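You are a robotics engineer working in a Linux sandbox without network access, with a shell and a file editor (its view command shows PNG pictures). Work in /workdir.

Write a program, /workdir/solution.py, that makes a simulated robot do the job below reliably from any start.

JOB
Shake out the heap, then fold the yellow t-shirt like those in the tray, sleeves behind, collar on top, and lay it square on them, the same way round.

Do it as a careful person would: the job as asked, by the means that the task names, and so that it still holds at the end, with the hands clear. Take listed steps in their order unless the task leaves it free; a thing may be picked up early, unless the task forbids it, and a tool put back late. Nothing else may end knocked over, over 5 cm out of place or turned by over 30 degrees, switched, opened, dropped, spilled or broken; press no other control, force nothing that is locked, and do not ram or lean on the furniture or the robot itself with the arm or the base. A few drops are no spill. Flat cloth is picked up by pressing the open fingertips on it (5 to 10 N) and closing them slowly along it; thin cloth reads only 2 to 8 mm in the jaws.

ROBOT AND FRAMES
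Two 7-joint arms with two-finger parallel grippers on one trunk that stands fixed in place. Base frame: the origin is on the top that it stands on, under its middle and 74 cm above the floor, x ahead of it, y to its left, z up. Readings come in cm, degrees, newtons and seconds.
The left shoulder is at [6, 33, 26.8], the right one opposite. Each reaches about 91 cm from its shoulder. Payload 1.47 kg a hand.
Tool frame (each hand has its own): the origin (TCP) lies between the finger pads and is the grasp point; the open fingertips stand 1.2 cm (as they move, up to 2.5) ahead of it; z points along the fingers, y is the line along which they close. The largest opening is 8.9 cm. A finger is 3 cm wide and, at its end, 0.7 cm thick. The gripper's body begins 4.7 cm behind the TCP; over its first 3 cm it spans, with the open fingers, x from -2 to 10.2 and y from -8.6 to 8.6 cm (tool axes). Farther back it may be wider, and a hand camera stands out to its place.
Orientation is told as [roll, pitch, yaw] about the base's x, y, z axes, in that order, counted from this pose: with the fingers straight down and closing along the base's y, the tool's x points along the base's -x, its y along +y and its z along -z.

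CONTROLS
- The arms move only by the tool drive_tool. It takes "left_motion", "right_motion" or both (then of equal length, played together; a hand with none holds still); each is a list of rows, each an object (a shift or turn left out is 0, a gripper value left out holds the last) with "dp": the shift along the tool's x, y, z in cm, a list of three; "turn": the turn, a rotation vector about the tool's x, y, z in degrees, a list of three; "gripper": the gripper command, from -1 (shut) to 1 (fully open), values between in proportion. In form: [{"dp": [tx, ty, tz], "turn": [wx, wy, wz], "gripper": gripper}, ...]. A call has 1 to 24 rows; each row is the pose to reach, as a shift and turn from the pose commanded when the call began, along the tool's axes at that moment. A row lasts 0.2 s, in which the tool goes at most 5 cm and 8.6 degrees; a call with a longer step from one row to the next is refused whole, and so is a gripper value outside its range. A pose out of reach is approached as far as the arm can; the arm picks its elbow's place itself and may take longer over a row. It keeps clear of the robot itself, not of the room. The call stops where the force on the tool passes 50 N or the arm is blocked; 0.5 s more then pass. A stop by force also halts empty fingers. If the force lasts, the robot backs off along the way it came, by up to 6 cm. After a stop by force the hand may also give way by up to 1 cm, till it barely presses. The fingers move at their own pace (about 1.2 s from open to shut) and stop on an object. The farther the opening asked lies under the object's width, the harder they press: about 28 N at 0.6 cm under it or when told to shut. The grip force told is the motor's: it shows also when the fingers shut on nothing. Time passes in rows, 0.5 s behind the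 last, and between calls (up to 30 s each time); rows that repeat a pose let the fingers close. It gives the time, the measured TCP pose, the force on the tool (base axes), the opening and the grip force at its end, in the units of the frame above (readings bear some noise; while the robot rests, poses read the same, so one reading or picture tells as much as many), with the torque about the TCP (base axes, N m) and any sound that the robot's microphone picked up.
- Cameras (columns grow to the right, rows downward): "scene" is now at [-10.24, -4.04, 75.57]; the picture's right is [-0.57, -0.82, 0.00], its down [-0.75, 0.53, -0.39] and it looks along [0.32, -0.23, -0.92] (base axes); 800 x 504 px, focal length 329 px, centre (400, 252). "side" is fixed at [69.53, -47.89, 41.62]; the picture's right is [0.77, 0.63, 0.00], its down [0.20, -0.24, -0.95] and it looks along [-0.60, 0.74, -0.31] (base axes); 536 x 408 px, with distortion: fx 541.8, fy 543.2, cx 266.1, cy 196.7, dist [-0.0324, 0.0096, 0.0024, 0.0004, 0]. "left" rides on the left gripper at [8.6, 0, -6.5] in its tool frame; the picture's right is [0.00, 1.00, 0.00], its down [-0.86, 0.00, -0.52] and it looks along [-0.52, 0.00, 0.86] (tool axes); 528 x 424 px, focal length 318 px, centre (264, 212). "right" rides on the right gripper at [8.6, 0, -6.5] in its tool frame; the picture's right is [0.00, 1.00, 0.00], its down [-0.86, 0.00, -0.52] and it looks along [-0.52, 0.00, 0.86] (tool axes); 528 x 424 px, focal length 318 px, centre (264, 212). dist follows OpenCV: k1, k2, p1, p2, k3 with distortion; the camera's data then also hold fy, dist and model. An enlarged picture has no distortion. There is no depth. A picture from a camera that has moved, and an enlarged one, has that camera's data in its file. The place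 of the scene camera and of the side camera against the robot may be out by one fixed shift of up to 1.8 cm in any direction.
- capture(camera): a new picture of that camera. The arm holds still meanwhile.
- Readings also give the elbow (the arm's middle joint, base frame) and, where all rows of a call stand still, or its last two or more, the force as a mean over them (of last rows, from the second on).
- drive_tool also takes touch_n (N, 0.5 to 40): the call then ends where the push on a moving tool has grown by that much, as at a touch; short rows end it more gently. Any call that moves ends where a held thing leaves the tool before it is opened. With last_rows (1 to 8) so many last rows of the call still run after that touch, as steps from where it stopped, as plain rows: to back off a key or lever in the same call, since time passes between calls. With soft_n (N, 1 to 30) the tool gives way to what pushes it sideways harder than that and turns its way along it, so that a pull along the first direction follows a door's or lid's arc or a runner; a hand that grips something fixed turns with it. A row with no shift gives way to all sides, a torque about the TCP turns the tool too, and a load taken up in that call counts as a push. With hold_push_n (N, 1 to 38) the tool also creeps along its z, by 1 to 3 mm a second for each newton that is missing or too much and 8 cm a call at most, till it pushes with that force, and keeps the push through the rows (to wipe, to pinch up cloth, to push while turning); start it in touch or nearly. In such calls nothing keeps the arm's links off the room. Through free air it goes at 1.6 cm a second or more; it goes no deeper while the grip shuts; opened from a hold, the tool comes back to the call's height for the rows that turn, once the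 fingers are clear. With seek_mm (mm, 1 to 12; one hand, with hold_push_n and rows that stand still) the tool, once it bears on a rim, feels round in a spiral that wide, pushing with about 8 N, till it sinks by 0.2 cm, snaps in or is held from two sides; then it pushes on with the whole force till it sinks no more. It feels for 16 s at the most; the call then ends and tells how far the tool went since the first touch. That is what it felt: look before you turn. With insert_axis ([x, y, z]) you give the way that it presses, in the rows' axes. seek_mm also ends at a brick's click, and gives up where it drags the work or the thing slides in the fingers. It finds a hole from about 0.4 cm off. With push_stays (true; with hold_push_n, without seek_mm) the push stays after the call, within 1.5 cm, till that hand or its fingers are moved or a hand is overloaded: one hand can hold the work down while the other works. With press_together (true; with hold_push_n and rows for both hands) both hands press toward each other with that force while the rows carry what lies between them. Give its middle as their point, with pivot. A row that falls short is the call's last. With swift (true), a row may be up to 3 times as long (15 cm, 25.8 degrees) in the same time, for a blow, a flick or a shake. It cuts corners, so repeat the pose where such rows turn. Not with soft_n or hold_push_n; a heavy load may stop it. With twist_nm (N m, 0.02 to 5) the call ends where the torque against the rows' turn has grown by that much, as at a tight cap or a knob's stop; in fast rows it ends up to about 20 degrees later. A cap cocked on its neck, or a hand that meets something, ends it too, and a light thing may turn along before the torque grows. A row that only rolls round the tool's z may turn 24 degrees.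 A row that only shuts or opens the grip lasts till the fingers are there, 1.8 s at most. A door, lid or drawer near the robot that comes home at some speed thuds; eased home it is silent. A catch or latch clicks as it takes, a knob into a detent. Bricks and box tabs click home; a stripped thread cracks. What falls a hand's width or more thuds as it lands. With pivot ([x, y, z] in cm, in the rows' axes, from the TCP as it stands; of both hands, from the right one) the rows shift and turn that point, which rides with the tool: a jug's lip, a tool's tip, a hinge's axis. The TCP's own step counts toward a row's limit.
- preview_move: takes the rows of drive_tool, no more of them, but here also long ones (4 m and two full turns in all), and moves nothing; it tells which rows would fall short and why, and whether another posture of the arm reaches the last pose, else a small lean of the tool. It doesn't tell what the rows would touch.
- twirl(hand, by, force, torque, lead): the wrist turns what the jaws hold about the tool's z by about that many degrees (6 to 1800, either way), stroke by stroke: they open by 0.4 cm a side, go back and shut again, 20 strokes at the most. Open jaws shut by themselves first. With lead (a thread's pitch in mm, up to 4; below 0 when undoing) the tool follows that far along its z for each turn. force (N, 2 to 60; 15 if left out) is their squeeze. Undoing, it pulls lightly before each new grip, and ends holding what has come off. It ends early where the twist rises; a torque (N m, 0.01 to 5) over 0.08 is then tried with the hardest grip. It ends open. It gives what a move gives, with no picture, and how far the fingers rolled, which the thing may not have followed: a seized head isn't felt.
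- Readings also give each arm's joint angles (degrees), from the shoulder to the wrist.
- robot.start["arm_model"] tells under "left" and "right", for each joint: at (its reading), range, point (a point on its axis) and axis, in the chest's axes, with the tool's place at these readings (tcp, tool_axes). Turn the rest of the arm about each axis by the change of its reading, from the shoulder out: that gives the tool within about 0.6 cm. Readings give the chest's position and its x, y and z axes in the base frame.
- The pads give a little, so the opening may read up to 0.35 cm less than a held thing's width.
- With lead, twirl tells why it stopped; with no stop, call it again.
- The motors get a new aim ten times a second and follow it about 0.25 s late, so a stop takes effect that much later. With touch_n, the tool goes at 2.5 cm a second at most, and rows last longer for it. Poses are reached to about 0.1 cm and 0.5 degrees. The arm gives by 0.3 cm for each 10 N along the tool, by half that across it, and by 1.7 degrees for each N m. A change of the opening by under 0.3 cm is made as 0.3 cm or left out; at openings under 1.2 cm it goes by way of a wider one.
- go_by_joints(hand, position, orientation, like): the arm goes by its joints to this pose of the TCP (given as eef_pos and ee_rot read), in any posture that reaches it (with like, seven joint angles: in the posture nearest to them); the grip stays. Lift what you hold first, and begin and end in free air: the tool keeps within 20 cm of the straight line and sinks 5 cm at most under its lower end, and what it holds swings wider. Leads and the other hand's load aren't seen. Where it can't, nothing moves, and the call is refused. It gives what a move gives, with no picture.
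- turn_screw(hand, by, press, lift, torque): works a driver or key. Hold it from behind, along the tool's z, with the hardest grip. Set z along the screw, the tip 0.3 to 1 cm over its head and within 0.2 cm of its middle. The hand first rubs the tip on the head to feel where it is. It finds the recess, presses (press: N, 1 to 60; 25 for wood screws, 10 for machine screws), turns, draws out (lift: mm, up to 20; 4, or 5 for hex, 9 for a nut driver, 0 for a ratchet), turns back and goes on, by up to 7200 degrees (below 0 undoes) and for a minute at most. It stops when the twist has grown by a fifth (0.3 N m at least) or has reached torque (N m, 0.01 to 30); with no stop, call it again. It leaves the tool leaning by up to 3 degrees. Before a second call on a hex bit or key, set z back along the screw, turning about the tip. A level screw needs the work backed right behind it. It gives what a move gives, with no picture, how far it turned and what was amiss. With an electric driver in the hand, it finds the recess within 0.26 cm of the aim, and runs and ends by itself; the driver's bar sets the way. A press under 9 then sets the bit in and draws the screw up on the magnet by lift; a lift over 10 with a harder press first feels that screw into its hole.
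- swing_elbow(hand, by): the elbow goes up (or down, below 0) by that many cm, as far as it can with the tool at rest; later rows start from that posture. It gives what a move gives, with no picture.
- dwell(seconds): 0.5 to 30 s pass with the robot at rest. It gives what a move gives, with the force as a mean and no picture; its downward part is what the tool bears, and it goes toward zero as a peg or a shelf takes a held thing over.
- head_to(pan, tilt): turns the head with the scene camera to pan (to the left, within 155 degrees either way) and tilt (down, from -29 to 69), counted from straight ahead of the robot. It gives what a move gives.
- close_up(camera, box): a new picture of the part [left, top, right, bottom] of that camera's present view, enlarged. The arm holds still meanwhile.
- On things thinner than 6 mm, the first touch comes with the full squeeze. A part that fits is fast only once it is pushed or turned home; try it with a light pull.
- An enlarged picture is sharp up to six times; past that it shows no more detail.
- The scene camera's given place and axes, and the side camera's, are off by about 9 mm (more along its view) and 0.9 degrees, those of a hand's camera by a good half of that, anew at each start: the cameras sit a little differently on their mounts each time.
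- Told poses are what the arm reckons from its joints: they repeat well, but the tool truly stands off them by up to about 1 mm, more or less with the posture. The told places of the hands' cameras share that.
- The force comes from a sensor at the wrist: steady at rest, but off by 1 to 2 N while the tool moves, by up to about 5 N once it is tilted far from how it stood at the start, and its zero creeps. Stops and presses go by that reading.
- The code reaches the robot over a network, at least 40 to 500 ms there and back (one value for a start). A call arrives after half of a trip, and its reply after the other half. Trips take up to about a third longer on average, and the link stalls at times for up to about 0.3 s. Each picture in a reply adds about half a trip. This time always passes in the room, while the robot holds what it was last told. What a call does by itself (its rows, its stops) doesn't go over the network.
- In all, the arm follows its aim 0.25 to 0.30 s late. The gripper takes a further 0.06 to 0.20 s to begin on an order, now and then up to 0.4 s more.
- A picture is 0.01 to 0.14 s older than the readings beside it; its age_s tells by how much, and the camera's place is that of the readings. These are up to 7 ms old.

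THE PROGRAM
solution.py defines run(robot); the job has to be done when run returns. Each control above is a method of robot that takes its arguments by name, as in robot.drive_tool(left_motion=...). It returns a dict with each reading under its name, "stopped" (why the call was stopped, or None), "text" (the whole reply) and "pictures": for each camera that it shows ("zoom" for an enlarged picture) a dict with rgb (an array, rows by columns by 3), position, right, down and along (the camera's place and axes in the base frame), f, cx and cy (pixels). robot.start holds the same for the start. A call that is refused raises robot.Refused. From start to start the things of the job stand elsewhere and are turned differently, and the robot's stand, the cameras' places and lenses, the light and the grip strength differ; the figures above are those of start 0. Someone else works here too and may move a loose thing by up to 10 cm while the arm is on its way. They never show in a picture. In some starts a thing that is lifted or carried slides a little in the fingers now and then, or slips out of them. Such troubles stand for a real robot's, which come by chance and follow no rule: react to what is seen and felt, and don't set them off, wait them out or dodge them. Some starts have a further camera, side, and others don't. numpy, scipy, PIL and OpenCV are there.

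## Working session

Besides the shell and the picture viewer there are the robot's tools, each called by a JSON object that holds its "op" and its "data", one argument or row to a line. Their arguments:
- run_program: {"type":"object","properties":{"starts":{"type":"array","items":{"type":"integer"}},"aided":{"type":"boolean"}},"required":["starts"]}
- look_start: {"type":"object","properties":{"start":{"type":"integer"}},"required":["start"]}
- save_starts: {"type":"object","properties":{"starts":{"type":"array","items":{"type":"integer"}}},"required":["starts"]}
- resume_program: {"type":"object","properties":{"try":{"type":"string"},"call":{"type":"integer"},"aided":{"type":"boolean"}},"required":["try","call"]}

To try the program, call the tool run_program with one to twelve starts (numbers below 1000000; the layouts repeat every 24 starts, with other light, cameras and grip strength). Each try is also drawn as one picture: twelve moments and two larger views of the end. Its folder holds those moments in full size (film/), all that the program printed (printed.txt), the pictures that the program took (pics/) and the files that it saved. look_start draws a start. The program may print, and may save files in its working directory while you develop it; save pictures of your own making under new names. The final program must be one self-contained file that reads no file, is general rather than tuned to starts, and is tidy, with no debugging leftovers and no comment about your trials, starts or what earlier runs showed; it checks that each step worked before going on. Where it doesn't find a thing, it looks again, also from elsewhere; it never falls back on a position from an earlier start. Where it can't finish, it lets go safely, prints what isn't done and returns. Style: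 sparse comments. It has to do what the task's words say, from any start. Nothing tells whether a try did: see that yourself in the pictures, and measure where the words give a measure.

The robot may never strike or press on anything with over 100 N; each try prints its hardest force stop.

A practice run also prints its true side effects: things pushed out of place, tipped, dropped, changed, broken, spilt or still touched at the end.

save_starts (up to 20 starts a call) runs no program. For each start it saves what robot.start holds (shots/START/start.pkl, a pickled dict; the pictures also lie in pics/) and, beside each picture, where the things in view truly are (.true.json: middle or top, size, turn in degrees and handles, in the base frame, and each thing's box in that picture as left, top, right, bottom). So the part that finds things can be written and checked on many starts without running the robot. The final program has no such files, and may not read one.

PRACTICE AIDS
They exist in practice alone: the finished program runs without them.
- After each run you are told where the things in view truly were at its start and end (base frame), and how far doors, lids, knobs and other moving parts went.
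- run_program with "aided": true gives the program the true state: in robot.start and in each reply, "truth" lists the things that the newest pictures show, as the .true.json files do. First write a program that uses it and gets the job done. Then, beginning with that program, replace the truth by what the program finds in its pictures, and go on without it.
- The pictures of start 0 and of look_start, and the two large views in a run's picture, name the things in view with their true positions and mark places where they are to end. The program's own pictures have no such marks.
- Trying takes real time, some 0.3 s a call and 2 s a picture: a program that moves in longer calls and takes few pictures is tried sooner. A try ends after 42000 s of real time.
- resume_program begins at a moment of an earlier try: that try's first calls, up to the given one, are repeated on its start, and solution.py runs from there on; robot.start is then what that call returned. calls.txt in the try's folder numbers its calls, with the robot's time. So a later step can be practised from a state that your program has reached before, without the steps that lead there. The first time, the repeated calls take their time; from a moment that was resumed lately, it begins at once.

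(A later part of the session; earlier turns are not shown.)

```bash
cd /workdir; cat src/b_vision.py
```

```text
def disc(radius):
    return cv2.getStructuringElement(cv2.MORPH_ELLIPSE, (2 * max(int(radius), 1) + 1,) * 2)


def grid(x_range, y_range, step):
    return np.stack(np.meshgrid(np.arange(*x_range, step), np.arange(*y_range, step), indexing="ij"), -1)


class Frame:
    """A frame on the table: v runs along the given bearing, u to the right of it."""

    def __init__(self, origin, angle):
        self.origin, self.angle = np.array(origin, float), float(angle)
        self.u, self.v = direction(angle - 90), direction(angle)

    def place(self, uv):
        return self.origin + np.asarray(uv, float) @ np.array([self.u, self.v])

    def local(self, xy):
        return (np.asarray(xy) - self.origin) @ np.array([self.u, self.v]).T

    def moved(self, along, across=0.0):
        return Frame(self.place((across, along)), self.angle)

    def toward(self, other, share):
        return Frame(self.origin + share * (other.origin - self.origin),
                     self.angle + share * (other.angle - self.angle))


def between(left, right):
    """The frame midway between two points, with u toward the right one."""
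    return Frame((left + right) / 2, wrap(bearing(right - left) + 90))


class View:
    """A head camera picture; the correction is a turn and shift on the mount and a fixed shift."""

    def __init__(self, picture, correction, gains=1.0):
        self.picture, self.gains = picture, gains
        axes = np.array([picture[key] for key in ("right", "down", "along")]).T
        self.axes = axes @ Rotation.from_rotvec(correction[:3], degrees=True).as_matrix()
        self.position = picture["position"] + axes @ correction[3:6] + correction[6:]
        self.focal, self.centre = picture["f"], np.array([picture["cx"], picture["cy"]])

    @property
    def rgb(self):
        return (self.picture["rgb"] * self.gains / 255).astype(np.float32)

    def project(self, points):
        local = (np.asarray(points, float) - self.position) @ self.axes
        return self.centre + self.focal * local[..., :2] / np.maximum(local[..., 2:], 1.0)

    def unproject(self, pixels, z):
        rays = lifted((np.asarray(pixels) - self.centre) / self.focal, 1) @ self.axes.T
        return (self.position + rays * (z - self.position[2]) / np.minimum(rays[..., 2:], -0.01))[..., :2]

    def scale(self, point):
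        return self.focal / ((np.asarray(point) - self.position) @ self.axes[:, 2])

    def sample(self, image, points, outside=0.0):
        pixels = self.project(points)
        return ndimage.map_coordinates(image.astype(np.float32), [pixels[..., 1], pixels[..., 0]],
                                       order=1, cval=outside)

    def colours(self):
        hue, saturation, value = cv2.split(cv2.cvtColor(cv2.GaussianBlur(self.rgb, (0, 0), 1), cv2.COLOR_RGB2HSV))
        lit = value > 0.12
        return {"yellow": lit & (hue > 37) & (hue < 68) & (saturation > 0.35) & (hue + 30 * saturation > 60),
                "shaded": lit & (hue > 31) & (hue < 68) & (hue + 30 * saturation > 56) & (saturation > 0.35),
                "green": lit & (hue > 85) & (hue < 175) & (saturation > 0.12),
                "blue": lit & (hue > 190) & (hue < 250) & (saturation > 0.25),
                "red": (value > 0.4) & ((hue < 18) | (hue > 345)) & (saturation > 0.53)}

    def blobs(self, mask, z):
        """The outlines on the plane z of the mask's patches."""
        contours, _ = cv2.findContours(mask.astype(np.uint8), cv2.RETR_EXTERNAL, cv2.CHAIN_APPROX_NONE)
        shapes = [self.unproject(contour[:, 0], z) for contour in contours if len(contour) > 40]
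        return [Outline(shape) for shape in shapes if length(shape).max() < 130]


class Outline:
    """A closed anticlockwise curve on the table, evenly sampled."""
    STEP = 0.25

    def __init__(self, points, smooth=1.0):
        points = np.asarray(points, float)
        area = cv2.contourArea(points.astype(np.float32), oriented=True)
        closed = np.vstack([points, points[:1]])[::1 if area > 0 else -1]
        run = np.r_[0, np.cumsum(length(np.diff(closed, axis=0)))]
        marks = np.linspace(0, run[-1], max(int(run[-1] / self.STEP), 8), endpoint=False)
        even = np.stack([np.interp(marks, run, column) for column in closed.T], -1)
        self.points = ndimage.gaussian_filter1d(even, smooth, axis=0, mode="wrap")
        self.area = abs(area)
        moments = cv2.moments(self.points.astype(np.float32))
        self.centre = np.array([moments["m10"], moments["m01"]]) / max(moments["m00"], 1e-6)
        self.normals = self.outward(0.75)
        self.tree = cKDTree(self.points)

    def ahead(self, distance):
        return np.roll(self.points, -int(round(distance / self.STEP)), axis=0)

    def outward(self, span):
        return unit(self.ahead(span) - self.ahead(-span))[:, ::-1] * (1, -1)

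    def bends(self, span):
        """The turn at each point, positive at outer corners."""
        return wrap(bearing(self.ahead(span) - self.points) - bearing(self.points - self.ahead(-span)))

    def outside(self, points):
        """Signed distance, positive outside."""
        distance, index = self.tree.query(points)
        return distance * np.sign(np.sum((points - self.points[index]) * self.normals[index], -1) + 1e-9)


class Head:
    def __init__(self, arms):
        self.arms = arms
        self.correction, self.gains = np.zeros(9), np.ones(3)
        self.sightings = []
        self.aim = self.wide = None

    def view(self, picture):
        return View(picture, self.correction, self.gains)

    def look(self, pan=0.0, tilt=62.0):
        if self.aim != (pan, tilt):
            self.arms.call("head_to", pan=float(pan), tilt=float(tilt))
            self.aim = (pan, tilt)
        self.wide = self.arms.call("capture", camera="scene")["pictures"]["scene"]
        return self.view(self.wide)

    def shows(self, xy):
        pixels = self.view(self.wide).project(lifted(xy, 0.6))
        return np.all((pixels > 3) & (pixels < np.array(self.wide["rgb"].shape[1::-1]) - 4))

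    def zoom(self, points, border):
        """An enlarged view of the points with a border in cm."""
        view, points = self.view(self.wide), np.atleast_2d(points)
        size = np.array(self.wide["rgb"].shape[1::-1])
        pixels = view.project(points)
        extent = np.ptp(pixels, axis=0) + 2 * border * view.scale(points.mean(0))
        half = size * np.clip((extent / size).max(), 1 / 5.5, 0.98) / 2
        middle = np.clip((pixels.min(0) + pixels.max(0)) / 2, half, size - half)
        box = [int(edge) for edge in (*(middle - half), *(middle + half))]
        return self.view(self.arms.call("close_up", camera="scene", box=box)["pictures"]["zoom"])

    def balance_white(self):
        """Takes the white of the robot's own shoulders as neutral."""
        view = View(self.wide, self.correction)
        spots = np.vstack([lifted(grid((-2, 2), (-2, 2), 0.25).reshape(-1, 2) + SHOULDER[hand][:2], 30)
                           for hand in HANDS])
        white = np.array([np.median(view.sample(channel, spots)) for channel in cv2.split(view.rgb)])
        self.gains = np.clip(white.mean() / np.maximum(white, 0.01), 0.8, 1.25)

    def sight_fingertips(self, hand):
        """Finds the shut black fingertips and refits the camera's correction to the sightings that agree."""
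        at = self.arms.at(hand)
        view = self.zoom(at_tips(at)[:3], 7)
        clearness, pixel = find_fingertips(view, at)
        if clearness < 0.6:
            return
        self.sightings.append((clearness, view.picture, at_tips(at)[:3], pixel))
        self.sightings.sort(key=lambda sighting: -sighting[0])
        while True:
            self.correction = least_squares(lambda guess: np.r_[self.misses(guess).ravel() / 0.1, guess / 1.5],
                                            np.zeros(9)).x
            if length(self.misses(self.correction)).max() < 0.25:
                return
            self.sightings.pop()

    def misses(self, correction):
        views = [(View(picture, correction), tip, pixel) for _, picture, tip, pixel in self.sightings]
        return np.array([(view.project(tip) - pixel) / view.scale(tip) for view, tip, pixel in views])


def find_fingertips(view, at):
    """How clearly the colourless fingertips stand out, and at which pixel."""
    tip = at_tips(at)[:3]
    scale, expected = view.scale(tip), view.project(tip)
    reach = int(4 * scale)

    def silhouette(back):
        corners = [(x * wide, y * thick, z) for x in (-1, 1) for y in (-1, 1)
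                   for wide, thick, z in ((1.3, 0.6, 0), (1.55, 0.7, -0.3), (1.55, 0.7, -back))]
        pixels = view.project(tip + np.array(corners) @ tool_axes(at).T) - expected + reach
        hull = cv2.convexHull(np.round(16 * pixels).astype(np.int32))
        return cv2.fillConvexPoly(np.zeros((2 * reach + 1,) * 2, np.uint8), hull, 1, shift=4)

    inner = silhouette(1.5)
    rim = cv2.dilate(inner, disc(0.5 * scale)) & ~silhouette(5.0)
    rgb = cv2.GaussianBlur(view.rgb, (0, 0), 1.5)
    colour = np.log(np.clip(np.ptp(rgb, axis=-1) + 0.3 * np.maximum(rgb.max(-1) - 0.3, 0), 0.05, 0.16))
    contrast = cv2.filter2D(colour, -1, rim / rim.sum() - inner / inner.sum())
    rows, columns = np.indices(contrast.shape)
    contrast[np.hypot(columns - expected[0], rows - expected[1]) > 4.5 * scale] = 0
    _, best, _, pixel = cv2.minMaxLoc(contrast)
    return best, np.array(pixel, float)


class Table:
    """The top's edges, where the wood's warm colour falls off, and the things on it as obstacles."""

    def __init__(self, ahead, astern=None):
        def edge(view, angle, span, nearest):
            red, _, blue = cv2.split(cv2.GaussianBlur(view.rgb, (0, 0), 1))
            warmth = 0.7 * np.log(np.maximum(red - blue, 0.04)) + 0.3 * np.log(red + 0.02)
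            lines = view.sample(warmth, lifted(Frame((0, 0), angle).place(grid(span, (nearest, 110), 0.5)), 0), np.nan)
            drops = ndimage.correlate1d(lines, np.clip(np.arange(7, -8, -1), -3, 3) / 18, axis=1)
            drop = np.percentile(np.nan_to_num(drops), 45, axis=0)
            found = np.flatnonzero((drop > 0.17) & (drop == ndimage.maximum_filter1d(drop, 21)))
            return nearest + found[0] / 2 if len(found) else 110.0

        self.front = edge(ahead, 0, (-28, 28), 25)
        self.left = edge(ahead, 90, (24, min(self.front, 60) - 1), 36)
        self.right = edge(ahead, -90, (1 - min(self.front, 60), -24), 36)
        self.back = edge(astern, 180, (-20, 20), 55) if astern else 5.0
        self.pile = None

    def inside(self, xy):
        x, y = np.moveaxis(xy, -1, 0)
        return np.min([self.front - x, self.back + x, self.left - y, self.right + y], axis=0)

    def clear(self, xy):
        """Distance from the tray, the arms' feet and the mast's foot."""
        xy = np.asarray(xy, float)
        beyond = np.abs(self.pile.frame.local(xy)) - self.pile.size / 2 - 3.3
        tray = length(np.maximum(beyond, 0)) + np.minimum(beyond.max(-1), 0)
        return np.min([tray, length(xy) - 5] + [length(xy - SHOULDER[hand][:2]) - 6.5 for hand in HANDS], axis=0)

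    def admits(self, grip):
        """Whether the open fingers have room to come down."""
        fingers = [(u, v) for u in (-1.5, 1.5) for v in (-0.7, grip.opening + 0.7)]
        return self.clear(Frame(grip.point, bearing(grip.normal)).place(fingers)).min() > 0.3

    def pile_has_moved(self, view):
        local = grid((-24, 24), (-26, 26), 0.5).reshape(-1, 2)
        ring = self.pile.frame.place(local[(np.abs(local) - self.pile.size / 2).max(1) > 2.5])
        return np.sum(view.sample(view.colours()["green"], lifted(ring[self.inside(ring) > 3], PILE_TOP))) > 24


class Packet:
    """The rectangle round a folded shirt; v points to the end nearest the given bearing."""

    def __init__(self, outline, near):
        def bulk(angle):
            sides = np.abs(outline.normals @ direction(angle)) < 0.3
            base = outline.normals @ direction(angle) < -0.95
            return wrap(4 * (bearing(outline.outward(2.5)[sides | base]) - angle)) / 4

        angle = cv2.minAreaRect(outline.points.astype(np.float32))[2]
        angle += 90 * round(wrap(near - angle) / 90)
        for _ in range(2):
            off = np.sort(bulk(angle))
            angle += off[len(off) // 5:len(off) - len(off) // 5].mean() if len(off) else 0
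        local = Frame((0, 0), angle).local(outline.points)
        self.frame = Frame(Frame((0, 0), angle).place((local.min(0) + local.max(0)) / 2), angle)
        self.size = np.ptp(local, axis=0)
        self.outline = outline
        self.fill = outline.area / self.size.prod()

    def jut(self):
        """How far anything sticks out beyond the long sides."""
        u, v = self.frame.local(self.outline.points).T
        middle = abs(v) < 0.36 * self.size[1]
        return self.size[0] / 2 - min(abs(np.median(u[middle & (side * u > 0)])) for side in (-1, 1))

    def collar_offset(self):
        """How far the collar lies beside the middle."""
        def misfit(place):
            u, v, turn = place
            collar = Frame(self.frame.place((u, self.size[1] / 2 - v)), self.frame.angle + turn).place(COLLAR)
            return np.abs(self.outline.outside(collar)).mean()

        return abs(min(itertools.product(np.arange(-4, 4.1, 0.25), np.arange(1.5, 4, 0.25), range(-12, 13, 3)),
                       key=misfit)[0])

    def is_like(self, pile):
        print("packet", self.frame.origin, self.frame.angle, self.size, self.fill, self.jut())  # DEV
        return np.abs(self.size - pile.size).max() < TOLERANCE and self.fill > 0.815 and self.jut() < 1.35


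def find_pile(view, z):
    """The top shirt of the pile, with v toward its collar: the end with the neck's hollow."""
    mask = cv2.morphologyEx(view.colours()["green"].astype(np.uint8), cv2.MORPH_OPEN, disc(1))
    for outline in view.blobs(cv2.morphologyEx(mask, cv2.MORPH_CLOSE, disc(2)), z):
        _, size, angle = cv2.minAreaRect(outline.points.astype(np.float32))
        if min(size) > 14 and max(size) < 32 and outline.area > 0.75 * np.prod(size) and length(outline.centre) < 80:
            def hollow(packet):
                end = np.stack([np.linspace(-0.45, 0.45, 19), np.full(19, 0.5)], -1) * packet.size
                return outline.outside(packet.frame.place(end)).mean()
            lengthwise = angle + (90 if size[1] > size[0] else 0)
            return max((Packet(outline, lengthwise + turn) for turn in (0, 180)), key=hollow)
    return None


def find_shirt(view, table, z=0.6):
    """The shirt's outline; on the pile only its lit top counts, as the tray's wood resembles it in shade."""
    colours = view.colours()
    scale = view.focal / 80
    sure = cv2.morphologyEx(colours["yellow"].astype(np.uint8), cv2.MORPH_OPEN, disc(0.4 * scale))
    near = cv2.distanceTransform(1 - sure, cv2.DIST_L2, 3) < 2.5 * scale
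    yellow = near & (colours["shaded"] | colours["blue"] | colours["red"]) if z < PILE_TOP else sure
    yellow = cv2.morphologyEx(yellow.astype(np.uint8), cv2.MORPH_CLOSE, disc(0.25 * scale))
    yellow = cv2.morphologyEx(yellow, cv2.MORPH_OPEN, disc(0.25 * scale))
    found = [outline for outline in view.blobs(yellow, z) if outline.area > 80 and table.inside(outline.centre) > -8]

    def solid(outline):
        inner = outline.centre + np.multiply.outer((0.2, 0.4, 0.6), outline.points - outline.centre)
        return view.sample(sure, lifted(inner, z)).mean()

    return max((outline for outline in found if solid(outline) > 0.4), key=lambda o: o.area, default=None)


def hemmed(view, outline, z=0.6):
    """For each outline point, how clearly a stitch line runs along the edge a hem's width inside."""
    depths = np.arange(0.3, 2.8, 0.05)
    points = outline.points[:, None] - outline.outward(1.0)[:, None] * depths[:, None]
    profile = view.sample(np.log(view.rgb[..., :2].mean(-1) + 0.02), lifted(points, z))
    profile = ndimage.gaussian_filter(profile, (1.2, 1.0), mode=("wrap", "nearest"))
    groove = np.minimum(profile[:, :-12], profile[:, 12:]) - profile[:, 6:-6]
    depth = groove[:, 6:32].max(1)
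    stitched = (depth > 0.07) & (depth < 0.45) & (np.abs(outline.bends(1.0)) < 35)
    return ndimage.uniform_filter1d(stitched.astype(float), 21, mode="wrap")


HALF_SHIRT = np.array([(0, 0), (15.9, 0), (15.9, 27.5), (18.9, 26), (24.5, 35.2), (13.4, 40.6),
                       (6.2, 43), (4.8, 44), (0, 42)])
SHIRT = Outline(np.vstack([HALF_SHIRT, HALF_SHIRT[-2:0:-1] * (-1, 1)])).points[::4]
BODY = SHIRT[(np.abs(SHIRT[:, 0]) < 12.5) | (SHIRT[:, 1] < 24)]
COLLAR = SHIRT[(np.abs(SHIRT[:, 0]) < 7.5) & (SHIRT[:, 1] > 40)] - HALF_SHIRT[-1]
PILE_TOP, TOLERANCE = 4.4, 2.3


def sleeve_laid_out(uv, droop):
    """Where a point of the sleeve belongs if that hangs from the collar's side by this angle at the most."""
    root = HALF_SHIRT[6]
    return root + min(length(uv - root), 19.3) * direction(max(bearing(uv - root), -droop))


class Sight:
    """The yellow shirt as one enlarged picture shows it."""

    def __init__(self, view, outline):
        self.view, self.outline = view, outline
        self.hemmed = hemmed(view, outline)

    def has_moved(self, view, table):
        """Whether a later view, in which the arms may hide some of the shirt, shows it elsewhere."""
        now = find_shirt(view, table)
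        return now is not None and np.sum(self.outline.outside(now.points) > 1.8) * now.STEP > 8

    def on_pile(self, pile):
        """The folded shirt on the pile; it is thickest at its fold, and its far edges are seen at their top."""
        outline, pixels = self.outline, self.view.project(lifted(self.outline.points, PILE_TOP + 2))
        thickness = np.interp(pile.frame.local(outline.points)[:, 1], (-9, 5, 12), (2.6, 2.0, 0.4))
        far = np.sum(outline.outward(3) * unit(outline.points - self.view.position[:2]), -1)
        heights = PILE_TOP + 0.3 + thickness * (0.6 + 0.4 * np.clip(2 * far, -1, 1))
        return Packet(Outline(self.view.unproject(pixels, heights[:, None])), pile.frame.angle)

    def chest_print(self):
        """The points, four to a square cm, at which the print on the chest shows."""
        points = grid((-30, 30), (-30, 30), 0.5).reshape(-1, 2) + self.outline.centre
        hull = Outline(cv2.convexHull(self.outline.points.astype(np.float32))[:, 0])
        points, colours = points[hull.outside(points) < 0], self.view.colours()
        return points[self.view.sample(colours["blue"] | colours["red"], lifted(points, 0.6)) > 0.5]

    def face_up(self):
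        return len(self.chest_print()) > 45

    def cuffs(self):
        """For each outline point, how much it looks like the middle of a cuff that lies free."""
        outline = self.outline
        normals = outline.outward(1.5)

        def recedes(start, end):
            return np.clip(np.sum(unit(outline.ahead(start) - outline.ahead(end)) * normals, -1), 0, 0.85) / 0.85

        free = np.max([(0.4 + recedes(span, span + 2.5)) * (0.4 + recedes(-span, -span - 2.5)) for span in (4, 5.5)], 0)
        straight = 1 / (1 + (outline.bends(2.0) / 45) ** 2)
        outlying = length(outline.points - outline.centre)
        outlying /= outlying.max()
        return ndimage.uniform_filter1d((self.hemmed + 0.2) * free / 2 * straight * outlying, 9, mode="wrap")

    def edge(self, index):
        return self.outline.points[index], self.outline.outward(1.5)[index]

    def edge_near(self, xy):
        return self.edge(self.outline.tree.query(xy)[1])

    def fit(self, frame, model, reach=6.0):
        """Slides the model onto the outline."""
        outline = self.outline
        for limit in np.geomspace(reach, 0.6, 24):
            points = frame.place(model)
            distance, index = outline.tree.query(points)
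            weight = 1 / (1 + (distance / limit) ** 2)
            normals, arms = outline.normals[index], points - frame.origin
            slopes = np.c_[normals, np.radians(arms[:, 0] * normals[:, 1] - arms[:, 1] * normals[:, 0])]
            gaps = np.sum((outline.points[index] - points) * normals, -1)
            step = np.linalg.lstsq(np.vstack([slopes * weight[:, None], np.eye(3) / 2]),
                                   np.r_[gaps * weight, 0, 0, 0], rcond=None)[0]
            frame = Frame(frame.origin + step[:2], frame.angle + step[2])
        return frame

    def misfit(self, frame, model):
        return np.abs(self.outline.outside(frame.place(model)))

    def hem_side(self, known=None):
        """The frame in the middle of a long, straight, hemmed stretch of the outline, if there is one."""
        outline, likely = self.outline, self.hemmed
        if known:
            likely = np.maximum(likely, np.all(np.abs(known.local(outline.points)) < (17, 2.5), -1))
        level = likely * (np.abs(outline.bends(3.0)) < 35)
        run = ndimage.uniform_filter1d(level, int(24 / outline.STEP), mode="wrap") * (np.abs(outline.bends(11)) < 30)
        middle = run.argmax()
        return Frame(outline.points[middle], bearing(-outline.outward(10)[middle])) if run[middle] > 0.55 else None

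    def hem(self, known=None):
        """The shirt's frame and the two ends of its hem, if most of the hem lies straight."""
        frame = self.hem_side(known)
        if frame is None:
            return None
        near = np.roll(self.outline.points, 90 - self.outline.tree.query(frame.origin)[1], axis=0)[:180]
        start, end = (np.argmax(frame.local(near) @ (side, -1)) for side in (-1, 1))
        frame = between(near[start], near[end])
        straight = np.abs(frame.local(near[start:end])[:, 1]).max(initial=0) < 2.8
        return (frame, near[[start, end]]) if straight and 21 < length(near[end] - near[start]) < 35 else None

    def outermost(self, frame, side, low, high):
        """The u, counted outward, and the v of the cloth's farthest point to one side between two heights."""
        local = frame.local(self.outline.points) * (side, 1)
        return max(local[(local[:, 1] > low) & (local[:, 1] < high)].tolist(), default=(0, low))

    def extent(self, frame, side, low, high):
        return self.outermost(frame, side, low, high)[0]
```

```bash
cd /workdir; cat src/c_moves.py
```

```text
class Grip:
    """A pinch at the cloth's edge: one finger stays on the cloth, the other sweeps the edge in."""

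    def __init__(self, edge, normal, depth=2.1, lean=4.0, z=0.7):
        self.normal, self.lean, self.z = unit(normal), lean, z
        self.point = np.asarray(edge) - depth * self.normal
        self.opening = depth + 2.2

    def headings(self, hand):
        middle = azimuth(hand, self.point)
        turns = wrap(bearing(self.normal) + np.array([90, -90]) - middle)
        return middle + turns[np.abs(turns) < 168]

    def descent(self, heading):
        xy = self.point + self.normal * self.opening / 2
        return [pose(xy, self.z + height, heading, self.lean * self.normal, self.opening) for height in (11, 3.5, 1, 0)]


class Move:
    """Grips, and stages of fingertip poses to follow from them, whose headings count from the grips'."""

    def __init__(self, grips, *stages):
        self.grips, self.stages = grips, stages

    def routes(self, starts):
        def posture(hand, heading):
            start, descent = at_tips(starts[hand]), self.grips[hand].descent(heading)
            onward = [altered(tip, heading=tip[HEADING] + heading) for stage in self.stages for tip in stage[hand]]
            return Posture(hand, [start] + swing(hand, start, descent[0]) + descent[1:] + onward)

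        counts = [6, 1, 2] + [len(next(iter(stage.values()))) for stage in self.stages]
        choices = [[posture(hand, heading) for heading in grip.headings(hand)] for hand, grip in self.grips.items()]
        return [Route(starts, dict(zip(self.grips, postures)), counts) for postures in itertools.product(*choices)]


def fold_arc(start, end, height, raised=0.7, turn=0.0):
    """The way of an edge, held at the height raised, that is folded over from start to end."""
    shares = np.linspace(0, 1, 9)[1:]
    rise = 0.37 * length(end - start) * np.abs(np.sin(np.pi * shares)) ** 0.9 * (1 - 0.3 * shares)
    heights = np.maximum(0.7 + shares * (height - 0.7) + rise, raised + shares * (height - raised))
    return [pose(start + share * (end - start), z, min(2 * share, 1) * turn) for share, z in zip(shares, heights)]


def drawing(start, shift):
    """Draws the cloth along by its edge, which is held higher than the tray's rim."""
    return [pose(start + share * shift, z, 0) for share, z in ((0.15, 2.5), (0.5, DRAW_HEIGHT), (1, DRAW_HEIGHT))]


# Distance from the end and height, as shares of the hanging length, that lay cloth down without a ruck.
LAYING = np.array([(1, 1.02), (0.78, 0.82), (0.52, 0.55), (0.28, 0.28), (0.1, 0.09), (0, 0)])
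SHAKING = np.array([(8, -3), (8, -3), (-4, 1), (-4, 1)] * 2 + [(0, 0)] * 2)
DIAGONAL, DRAG, DRAW, DRAW_HEIGHT = 48, 6, 9, 5


def trailing(hand, start, line, turn):
    """One hand lifts the shirt clear from its start, then lays it out along the line's v."""
    rise = [altered(start, z=z) for z in (max(start[Z], 35), DIAGONAL + 11)]
    lay = [pose(line.place((0, DRAG + along)), 3 + up, turn) for along, up in LAYING * DIAGONAL]
    return ({hand: [start] + rise + swing(hand, rise[-1], altered(lay[0], z=DIAGONAL + 8))},
            {hand: lay + [pose(line.origin, 1.5, turn)]})


def unwound(at, trail):
    """Shifts a pose along the trailing cloth by the length that its lean winds round the fingertips."""
    return altered(at, xy=at[XY] + 1.15 * np.radians(at[LEAN] @ trail) * trail)


def dragging(hand, grip, line):
    """Laying the shirt against the way that the gripped edge faced turns it over."""
    swung = azimuth(hand, line.place((0, DIAGONAL))) - azimuth(hand, grip.point)
    turn = swung + np.clip(wrap(line.angle - bearing(grip.normal) - swung), -100, 100)
    return Move({hand: grip}, *trailing(hand, pose(grip.point - 2 * grip.normal, 14, 0), line, turn))


class Hanger:
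    """Two hands, the first on the side of -u, that hold cloth which hangs down from them by drop."""

    def __init__(self, points, width, drop, goal):
        self.sides = dict(zip(points, (-1, 1)))
        self.width, self.drop, self.goal, self.height = width, drop, goal, drop + 8
        self.spread = length(np.subtract(*points.values()))
        frame = between(*points.values())
        self.frame = Frame(frame.origin, goal.angle + wrap(frame.angle - goal.angle))

    def ways(self, stations):
        """Each station is a frame, a height and the hands' distance."""
        return {hand: [pose(frame.place((side * width / 2, 0)), z, frame.angle - self.frame.angle)
                       for frame, z, width in stations] for hand, side in self.sides.items()}

    def lift(self, along):
        return self.ways([(self.frame.toward(self.goal.moved(along), far), high * self.height,
                           self.spread + far * (self.width - self.spread))
                          for far, high in ((0.08, 0.2), (0.25, 0.5), (0.5, 0.8), (0.75, 0.95), (1, 1))])

    def peel(self, along):
        """Up and over the cloth, then round to the goal."""
        up = [(self.frame.moved(far * self.drop), high * self.height, self.width)
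              for far, high in ((0.05, 0.14), (0.28, 0.38), (0.6, 0.68), (0.7, 1))]
        return self.ways(up + [(up[-1][0].toward(self.goal.moved(along), share), self.height + 1, self.width)
                               for share in (0.25, 0.5, 0.75, 1)])

    def shake(self, along):
        return self.ways([(self.goal.moved(along + far), self.height + up, self.width) for far, up in SHAKING])

    def lay(self, trail, z=1.0):
        """Down to the goal; trail is the share of the cloth that is drawn out along its v, or against it."""
        return self.ways([(self.goal.moved(trail * far), z + up, self.width) for far, up in LAYING * self.drop])


class Ground:
    """Finds where on the table the shirt has room and the hands can work upright."""

    def __init__(self, table, behind):
        self.table = table
        self.angle = 180 if behind else 0
        self.sides = dict(zip(HANDS[::-1] if behind else HANDS, (-1, 1)))
        self.frame = Frame((0, 0), self.angle)
        points = self.frame.place(grid((-48, 49), (0, 91), 3.0))
        self.leans = {}
        for hand in HANDS:
            tips = np.zeros(points.shape[:2] + (len(LEANS), 7))
            tips[..., XY], tips[..., LEAN] = points[:, :, None], LEANS
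            tips[..., HEADING] = azimuth(hand, points)[..., None]
            room = arm_room(hand, at_tips(tips.reshape(-1, 7), -1))[1].reshape(tips.shape[:-1])
            self.leans[hand] = np.min(length(LEANS) + 6 * np.maximum(3 - room, 0), -1)

    def effort(self, hand, xy):
        cells = (self.frame.local(np.atleast_2d(xy)) + (48, 0)).T / 3
        return (ndimage.map_coordinates(self.leans[hand], cells, order=1, cval=200) / 15) ** 2

    def crowding(self, xy):
        return np.sum(np.maximum([1 - self.table.inside(xy).min(), 1.5 - self.table.clear(xy).min()], 0) ** 2)

    def folding_places(self):
        """The frames where the shirt is spread, hem toward the robot, and where its first fold draws it to."""
        near = -int(np.sign(self.frame.local(self.table.pile.frame.origin)[0]) < 0) or 1
        crossing = next(hand for hand, side in self.sides.items() if side == near)
        spread = np.vstack([BODY[::2], (22, 27), (-22, 27), (22, 36), (-22, 36)])
        drawn = np.c_[near * np.minimum(near * spread[:, 0], 13.5), spread[:, 1]]

        def twist(frame, hand, side):
            """Near its shoulder a hand on the hem has to turn its camera away from the other hand."""
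            point = frame.place((7 * side, 0))
            turn = wrap(frame.angle - azimuth(hand, point)) - 90 * side
            return (max(abs(turn) - 148, 0) / 5) ** 2 * (length(point - SHOULDER[hand][:2]) < 40)

        def cost(frame):
            before = frame.moved(0, -near * DRAW)
            return (self.crowding(before.place(spread)) + self.crowding(frame.place(drawn))
                    + ((frame.angle - self.angle) / 30) ** 2 + (self.frame.local(frame.origin)[0] / 30) ** 2
                    + min(self.effort(crossing, frame.place((-16 * near, 3)))[0], 4)
                    + sum(self.effort(hand, frame.place(np.array([(8, -3), (7, 37)]) * (side, 1))).sum()
                          + self.effort(hand, before.place((side * 13.5, 0)))[0] + twist(frame, hand, side)
                          for hand, side in self.sides.items()))

        origins = self.frame.place(grid((-18, 19), (15, 31), 1.5)).reshape(-1, 2)
        best = min((Frame(origin, self.angle + turn) for origin in origins for turn in range(-24, 25, 6)), key=cost)
        return best.moved(0, -near * DRAW), best

    def turning_place(self):
        """A crosswise frame for the shirt, in which either hand reaches either end of the hem."""
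        def cost(frame):
            work = frame.place([(-13.5, 0), (13.5, 0)])
            return (self.crowding(frame.place(BODY[::2])) + sum(self.effort(hand, work).sum() for hand in HANDS)
                    + (length(self.frame.local(frame.place((0, 20))) - (0, 38)) / 20) ** 2)

        origins = self.frame.place(grid((-24, 25), (26, 52), 2.0)).reshape(-1, 2)
        return min((Frame(origin, self.angle + turn) for origin in origins for turn in (-90, 90)), key=cost)

    def dragging_line(self, hand):
        """The frame where this hand ends with the shirt trailing along v, toward the other hand."""
        footprint = np.vstack([grid((-10, 11), (12, 58), 5.0).reshape(-1, 2), (-4, -2), (4, -2)])

        def cost(line):
            return (self.crowding(line.place(footprint))
                    + self.effort(hand, line.place([(0, 0), (0, DIAGONAL + DRAG)])).sum() / 2
                    + self.effort(OTHER[hand], line.place([(-7, 45), (7, 45)])).sum()
                    + (length(self.frame.local(line.place((0, 24))) - (0, 40)) / 20) ** 2)

        middles = self.frame.place(grid((-18, 19), (30, 60), 3.0)).reshape(-1, 2)
        return min((Frame(middle, self.angle + self.sides[hand] * turn).moved(-24)
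                    for middle in middles for turn in range(60, 136, 10)), key=cost)


class Handler:
    """Takes hold of cloth, moves it and lets it go."""

    def __init__(self, arms):
        self.arms = arms
        self.failed = []

    def holds(self, hand):
        return self.arms.opening[hand] < 1 and self.arms.width(hand) > 0.055

    def check(self, hands):
        if not all(self.holds(hand) and self.arms.width(hand) < 2.2 for hand in hands):
            raise Setback("the cloth is not in the fingers")

    def choose(self, moves, margin):
        """The easiest of the moves that the arms can do with the fingers upright enough to pinch."""
        plans = [(move, route) for move in moves for route in move.routes(self.arms.poses()) if route.margin > margin]
        plans.sort(key=lambda plan: plan[1].cost + 30 * sum(map(plan[1].resembles, self.failed)))
        for move, route in plans[:5]:
            route = self.arms.vetted(route)
            if route and not any(posture.unfit[posture.chain].any() for posture in route.postures.values()):
                print("take margin", route.margin, {h[0]: w[-1] for h, w in route.stages[2].items()})  # DEV
                return move, route
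        raise OutOfReach("the cloth is out of reach")

    def take(self, moves, margin, confirm=lambda: None):
        """Pinches the cloth, if confirm finds it still in place, and gives the ways of the move's stages."""
        move, route = self.choose(moves, margin)
        self.failed.append(route)
        self.arms.follow(route.stages[0], 8.0)
        for hand in move.grips:
            self.arms.spare_mast(hand)
        confirm()
        self.arms.follow(route.stages[1], 8.0)
        confirm()
        self.arms.follow(route.stages[2], touch_n=12)
        if any(self.arms.tip(hand)[Z] > grip.z + 1.5 for hand, grip in move.grips.items()):
            raise Setback("the fingers met something above the cloth")
        closing = {}
        for hand, grip in move.grips.items():
            at = self.arms.at(hand)
            shut = at_tips(altered(at_tips(at), xy=grip.point, opening=0), -1)
            closing[hand] = [at + share * (altered(shut, z=at[Z]) - at) for share in np.r_[0, np.linspace(0, 1, 7)]]
        try:
            self.arms.follow(closing, hold_push_n=6)
        except Setback:
            self.arms.follow({hand: way[-1:] for hand, way in closing.items()})
        self.check(closing)
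        self.failed.clear()
        print("widths", [self.arms.width(h) for h in closing])  # DEV
        return route.stages[3:]

    def carry(self, ways, step=4.0, **options):
        self.arms.follow(ways, step, **options)
        self.check(ways)

    def ways(self, *stages):
        """The ways for stages of fingertip poses whose headings count from the present ones."""
        def posture(hand):
            start = self.arms.tip(hand)
            onward = [altered(tip, heading=tip[HEADING] + start[HEADING]) for stage in stages for tip in stage[hand]]
            return Posture(hand, [start] + onward)

        postures = {hand: posture(hand) for hand in stages[0]}
        route = Route(self.arms.poses(), postures, [len(next(iter(stage.values()))) for stage in stages])
        return (self.arms.vetted(route) or route).stages

    def release(self, wipes, play=1.9):
        """Opens the fingers by the play and strokes the pinched edge out along the given shifts."""
        tips = {}
        for hand, wipe in wipes.items():
            tip, opening = self.arms.tip(hand), self.arms.width(hand) + play
            hooked = max(-tip[LEAN] @ unit(wipe), 0) / 30
            tips[hand] = [pose(tip[XY] + far * np.asarray(wipe), tip[Z] + up + min(up, 1) * hooked, 0, opening=opening)
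                          for far, up in ((0, 0.3), (0, 0.6), (0.6 - 0.15 * hooked, 1), (1, 3.3), (1, 11))]
        self.arms.follow(*self.ways(tips))

    def reach(self, tips, hands=HANDS):
        """Takes the hand that follows the fingertip poses best, either way round, to the first; gives the rest."""
        def route(hand, turn):
            way = [altered(tip, heading=tip[HEADING] + turn) for tip in tips]
            posture = Posture(hand, [self.arms.tip(hand)] + swing(hand, self.arms.tip(hand), way[0]) + way[1:])
            return Route(self.arms.poses(), {hand: posture}, [6, len(tips) - 1])

        routes = [route(hand, turn) for hand in hands for turn in range(-540, 541, 180)
                  if abs(tips[0][HEADING] + turn - azimuth(hand, tips[0])) < 160]
        best = self.arms.vetted(min(routes, key=lambda route: route.cost))
        if best is None or best.margin < 0:
            raise OutOfReach("the cloth is out of reach")
        self.arms.follow(best.stages[0], 7.0)
        return best.stages[1]

    def pat(self, xy, heading, z):
        """Presses the cloth lightly down with the open fingertips."""
        way = self.reach([pose(xy, z + height, heading, opening=5) for height in (12, 5.5, 0.3)])
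        (hand, (above, down)), = way.items()
        self.arms.follow({hand: [above]})
        self.arms.follow({hand: [down]}, touch_n=3)
        self.arms.follow({hand: [altered(above, z=above[Z] + 4)]})
```

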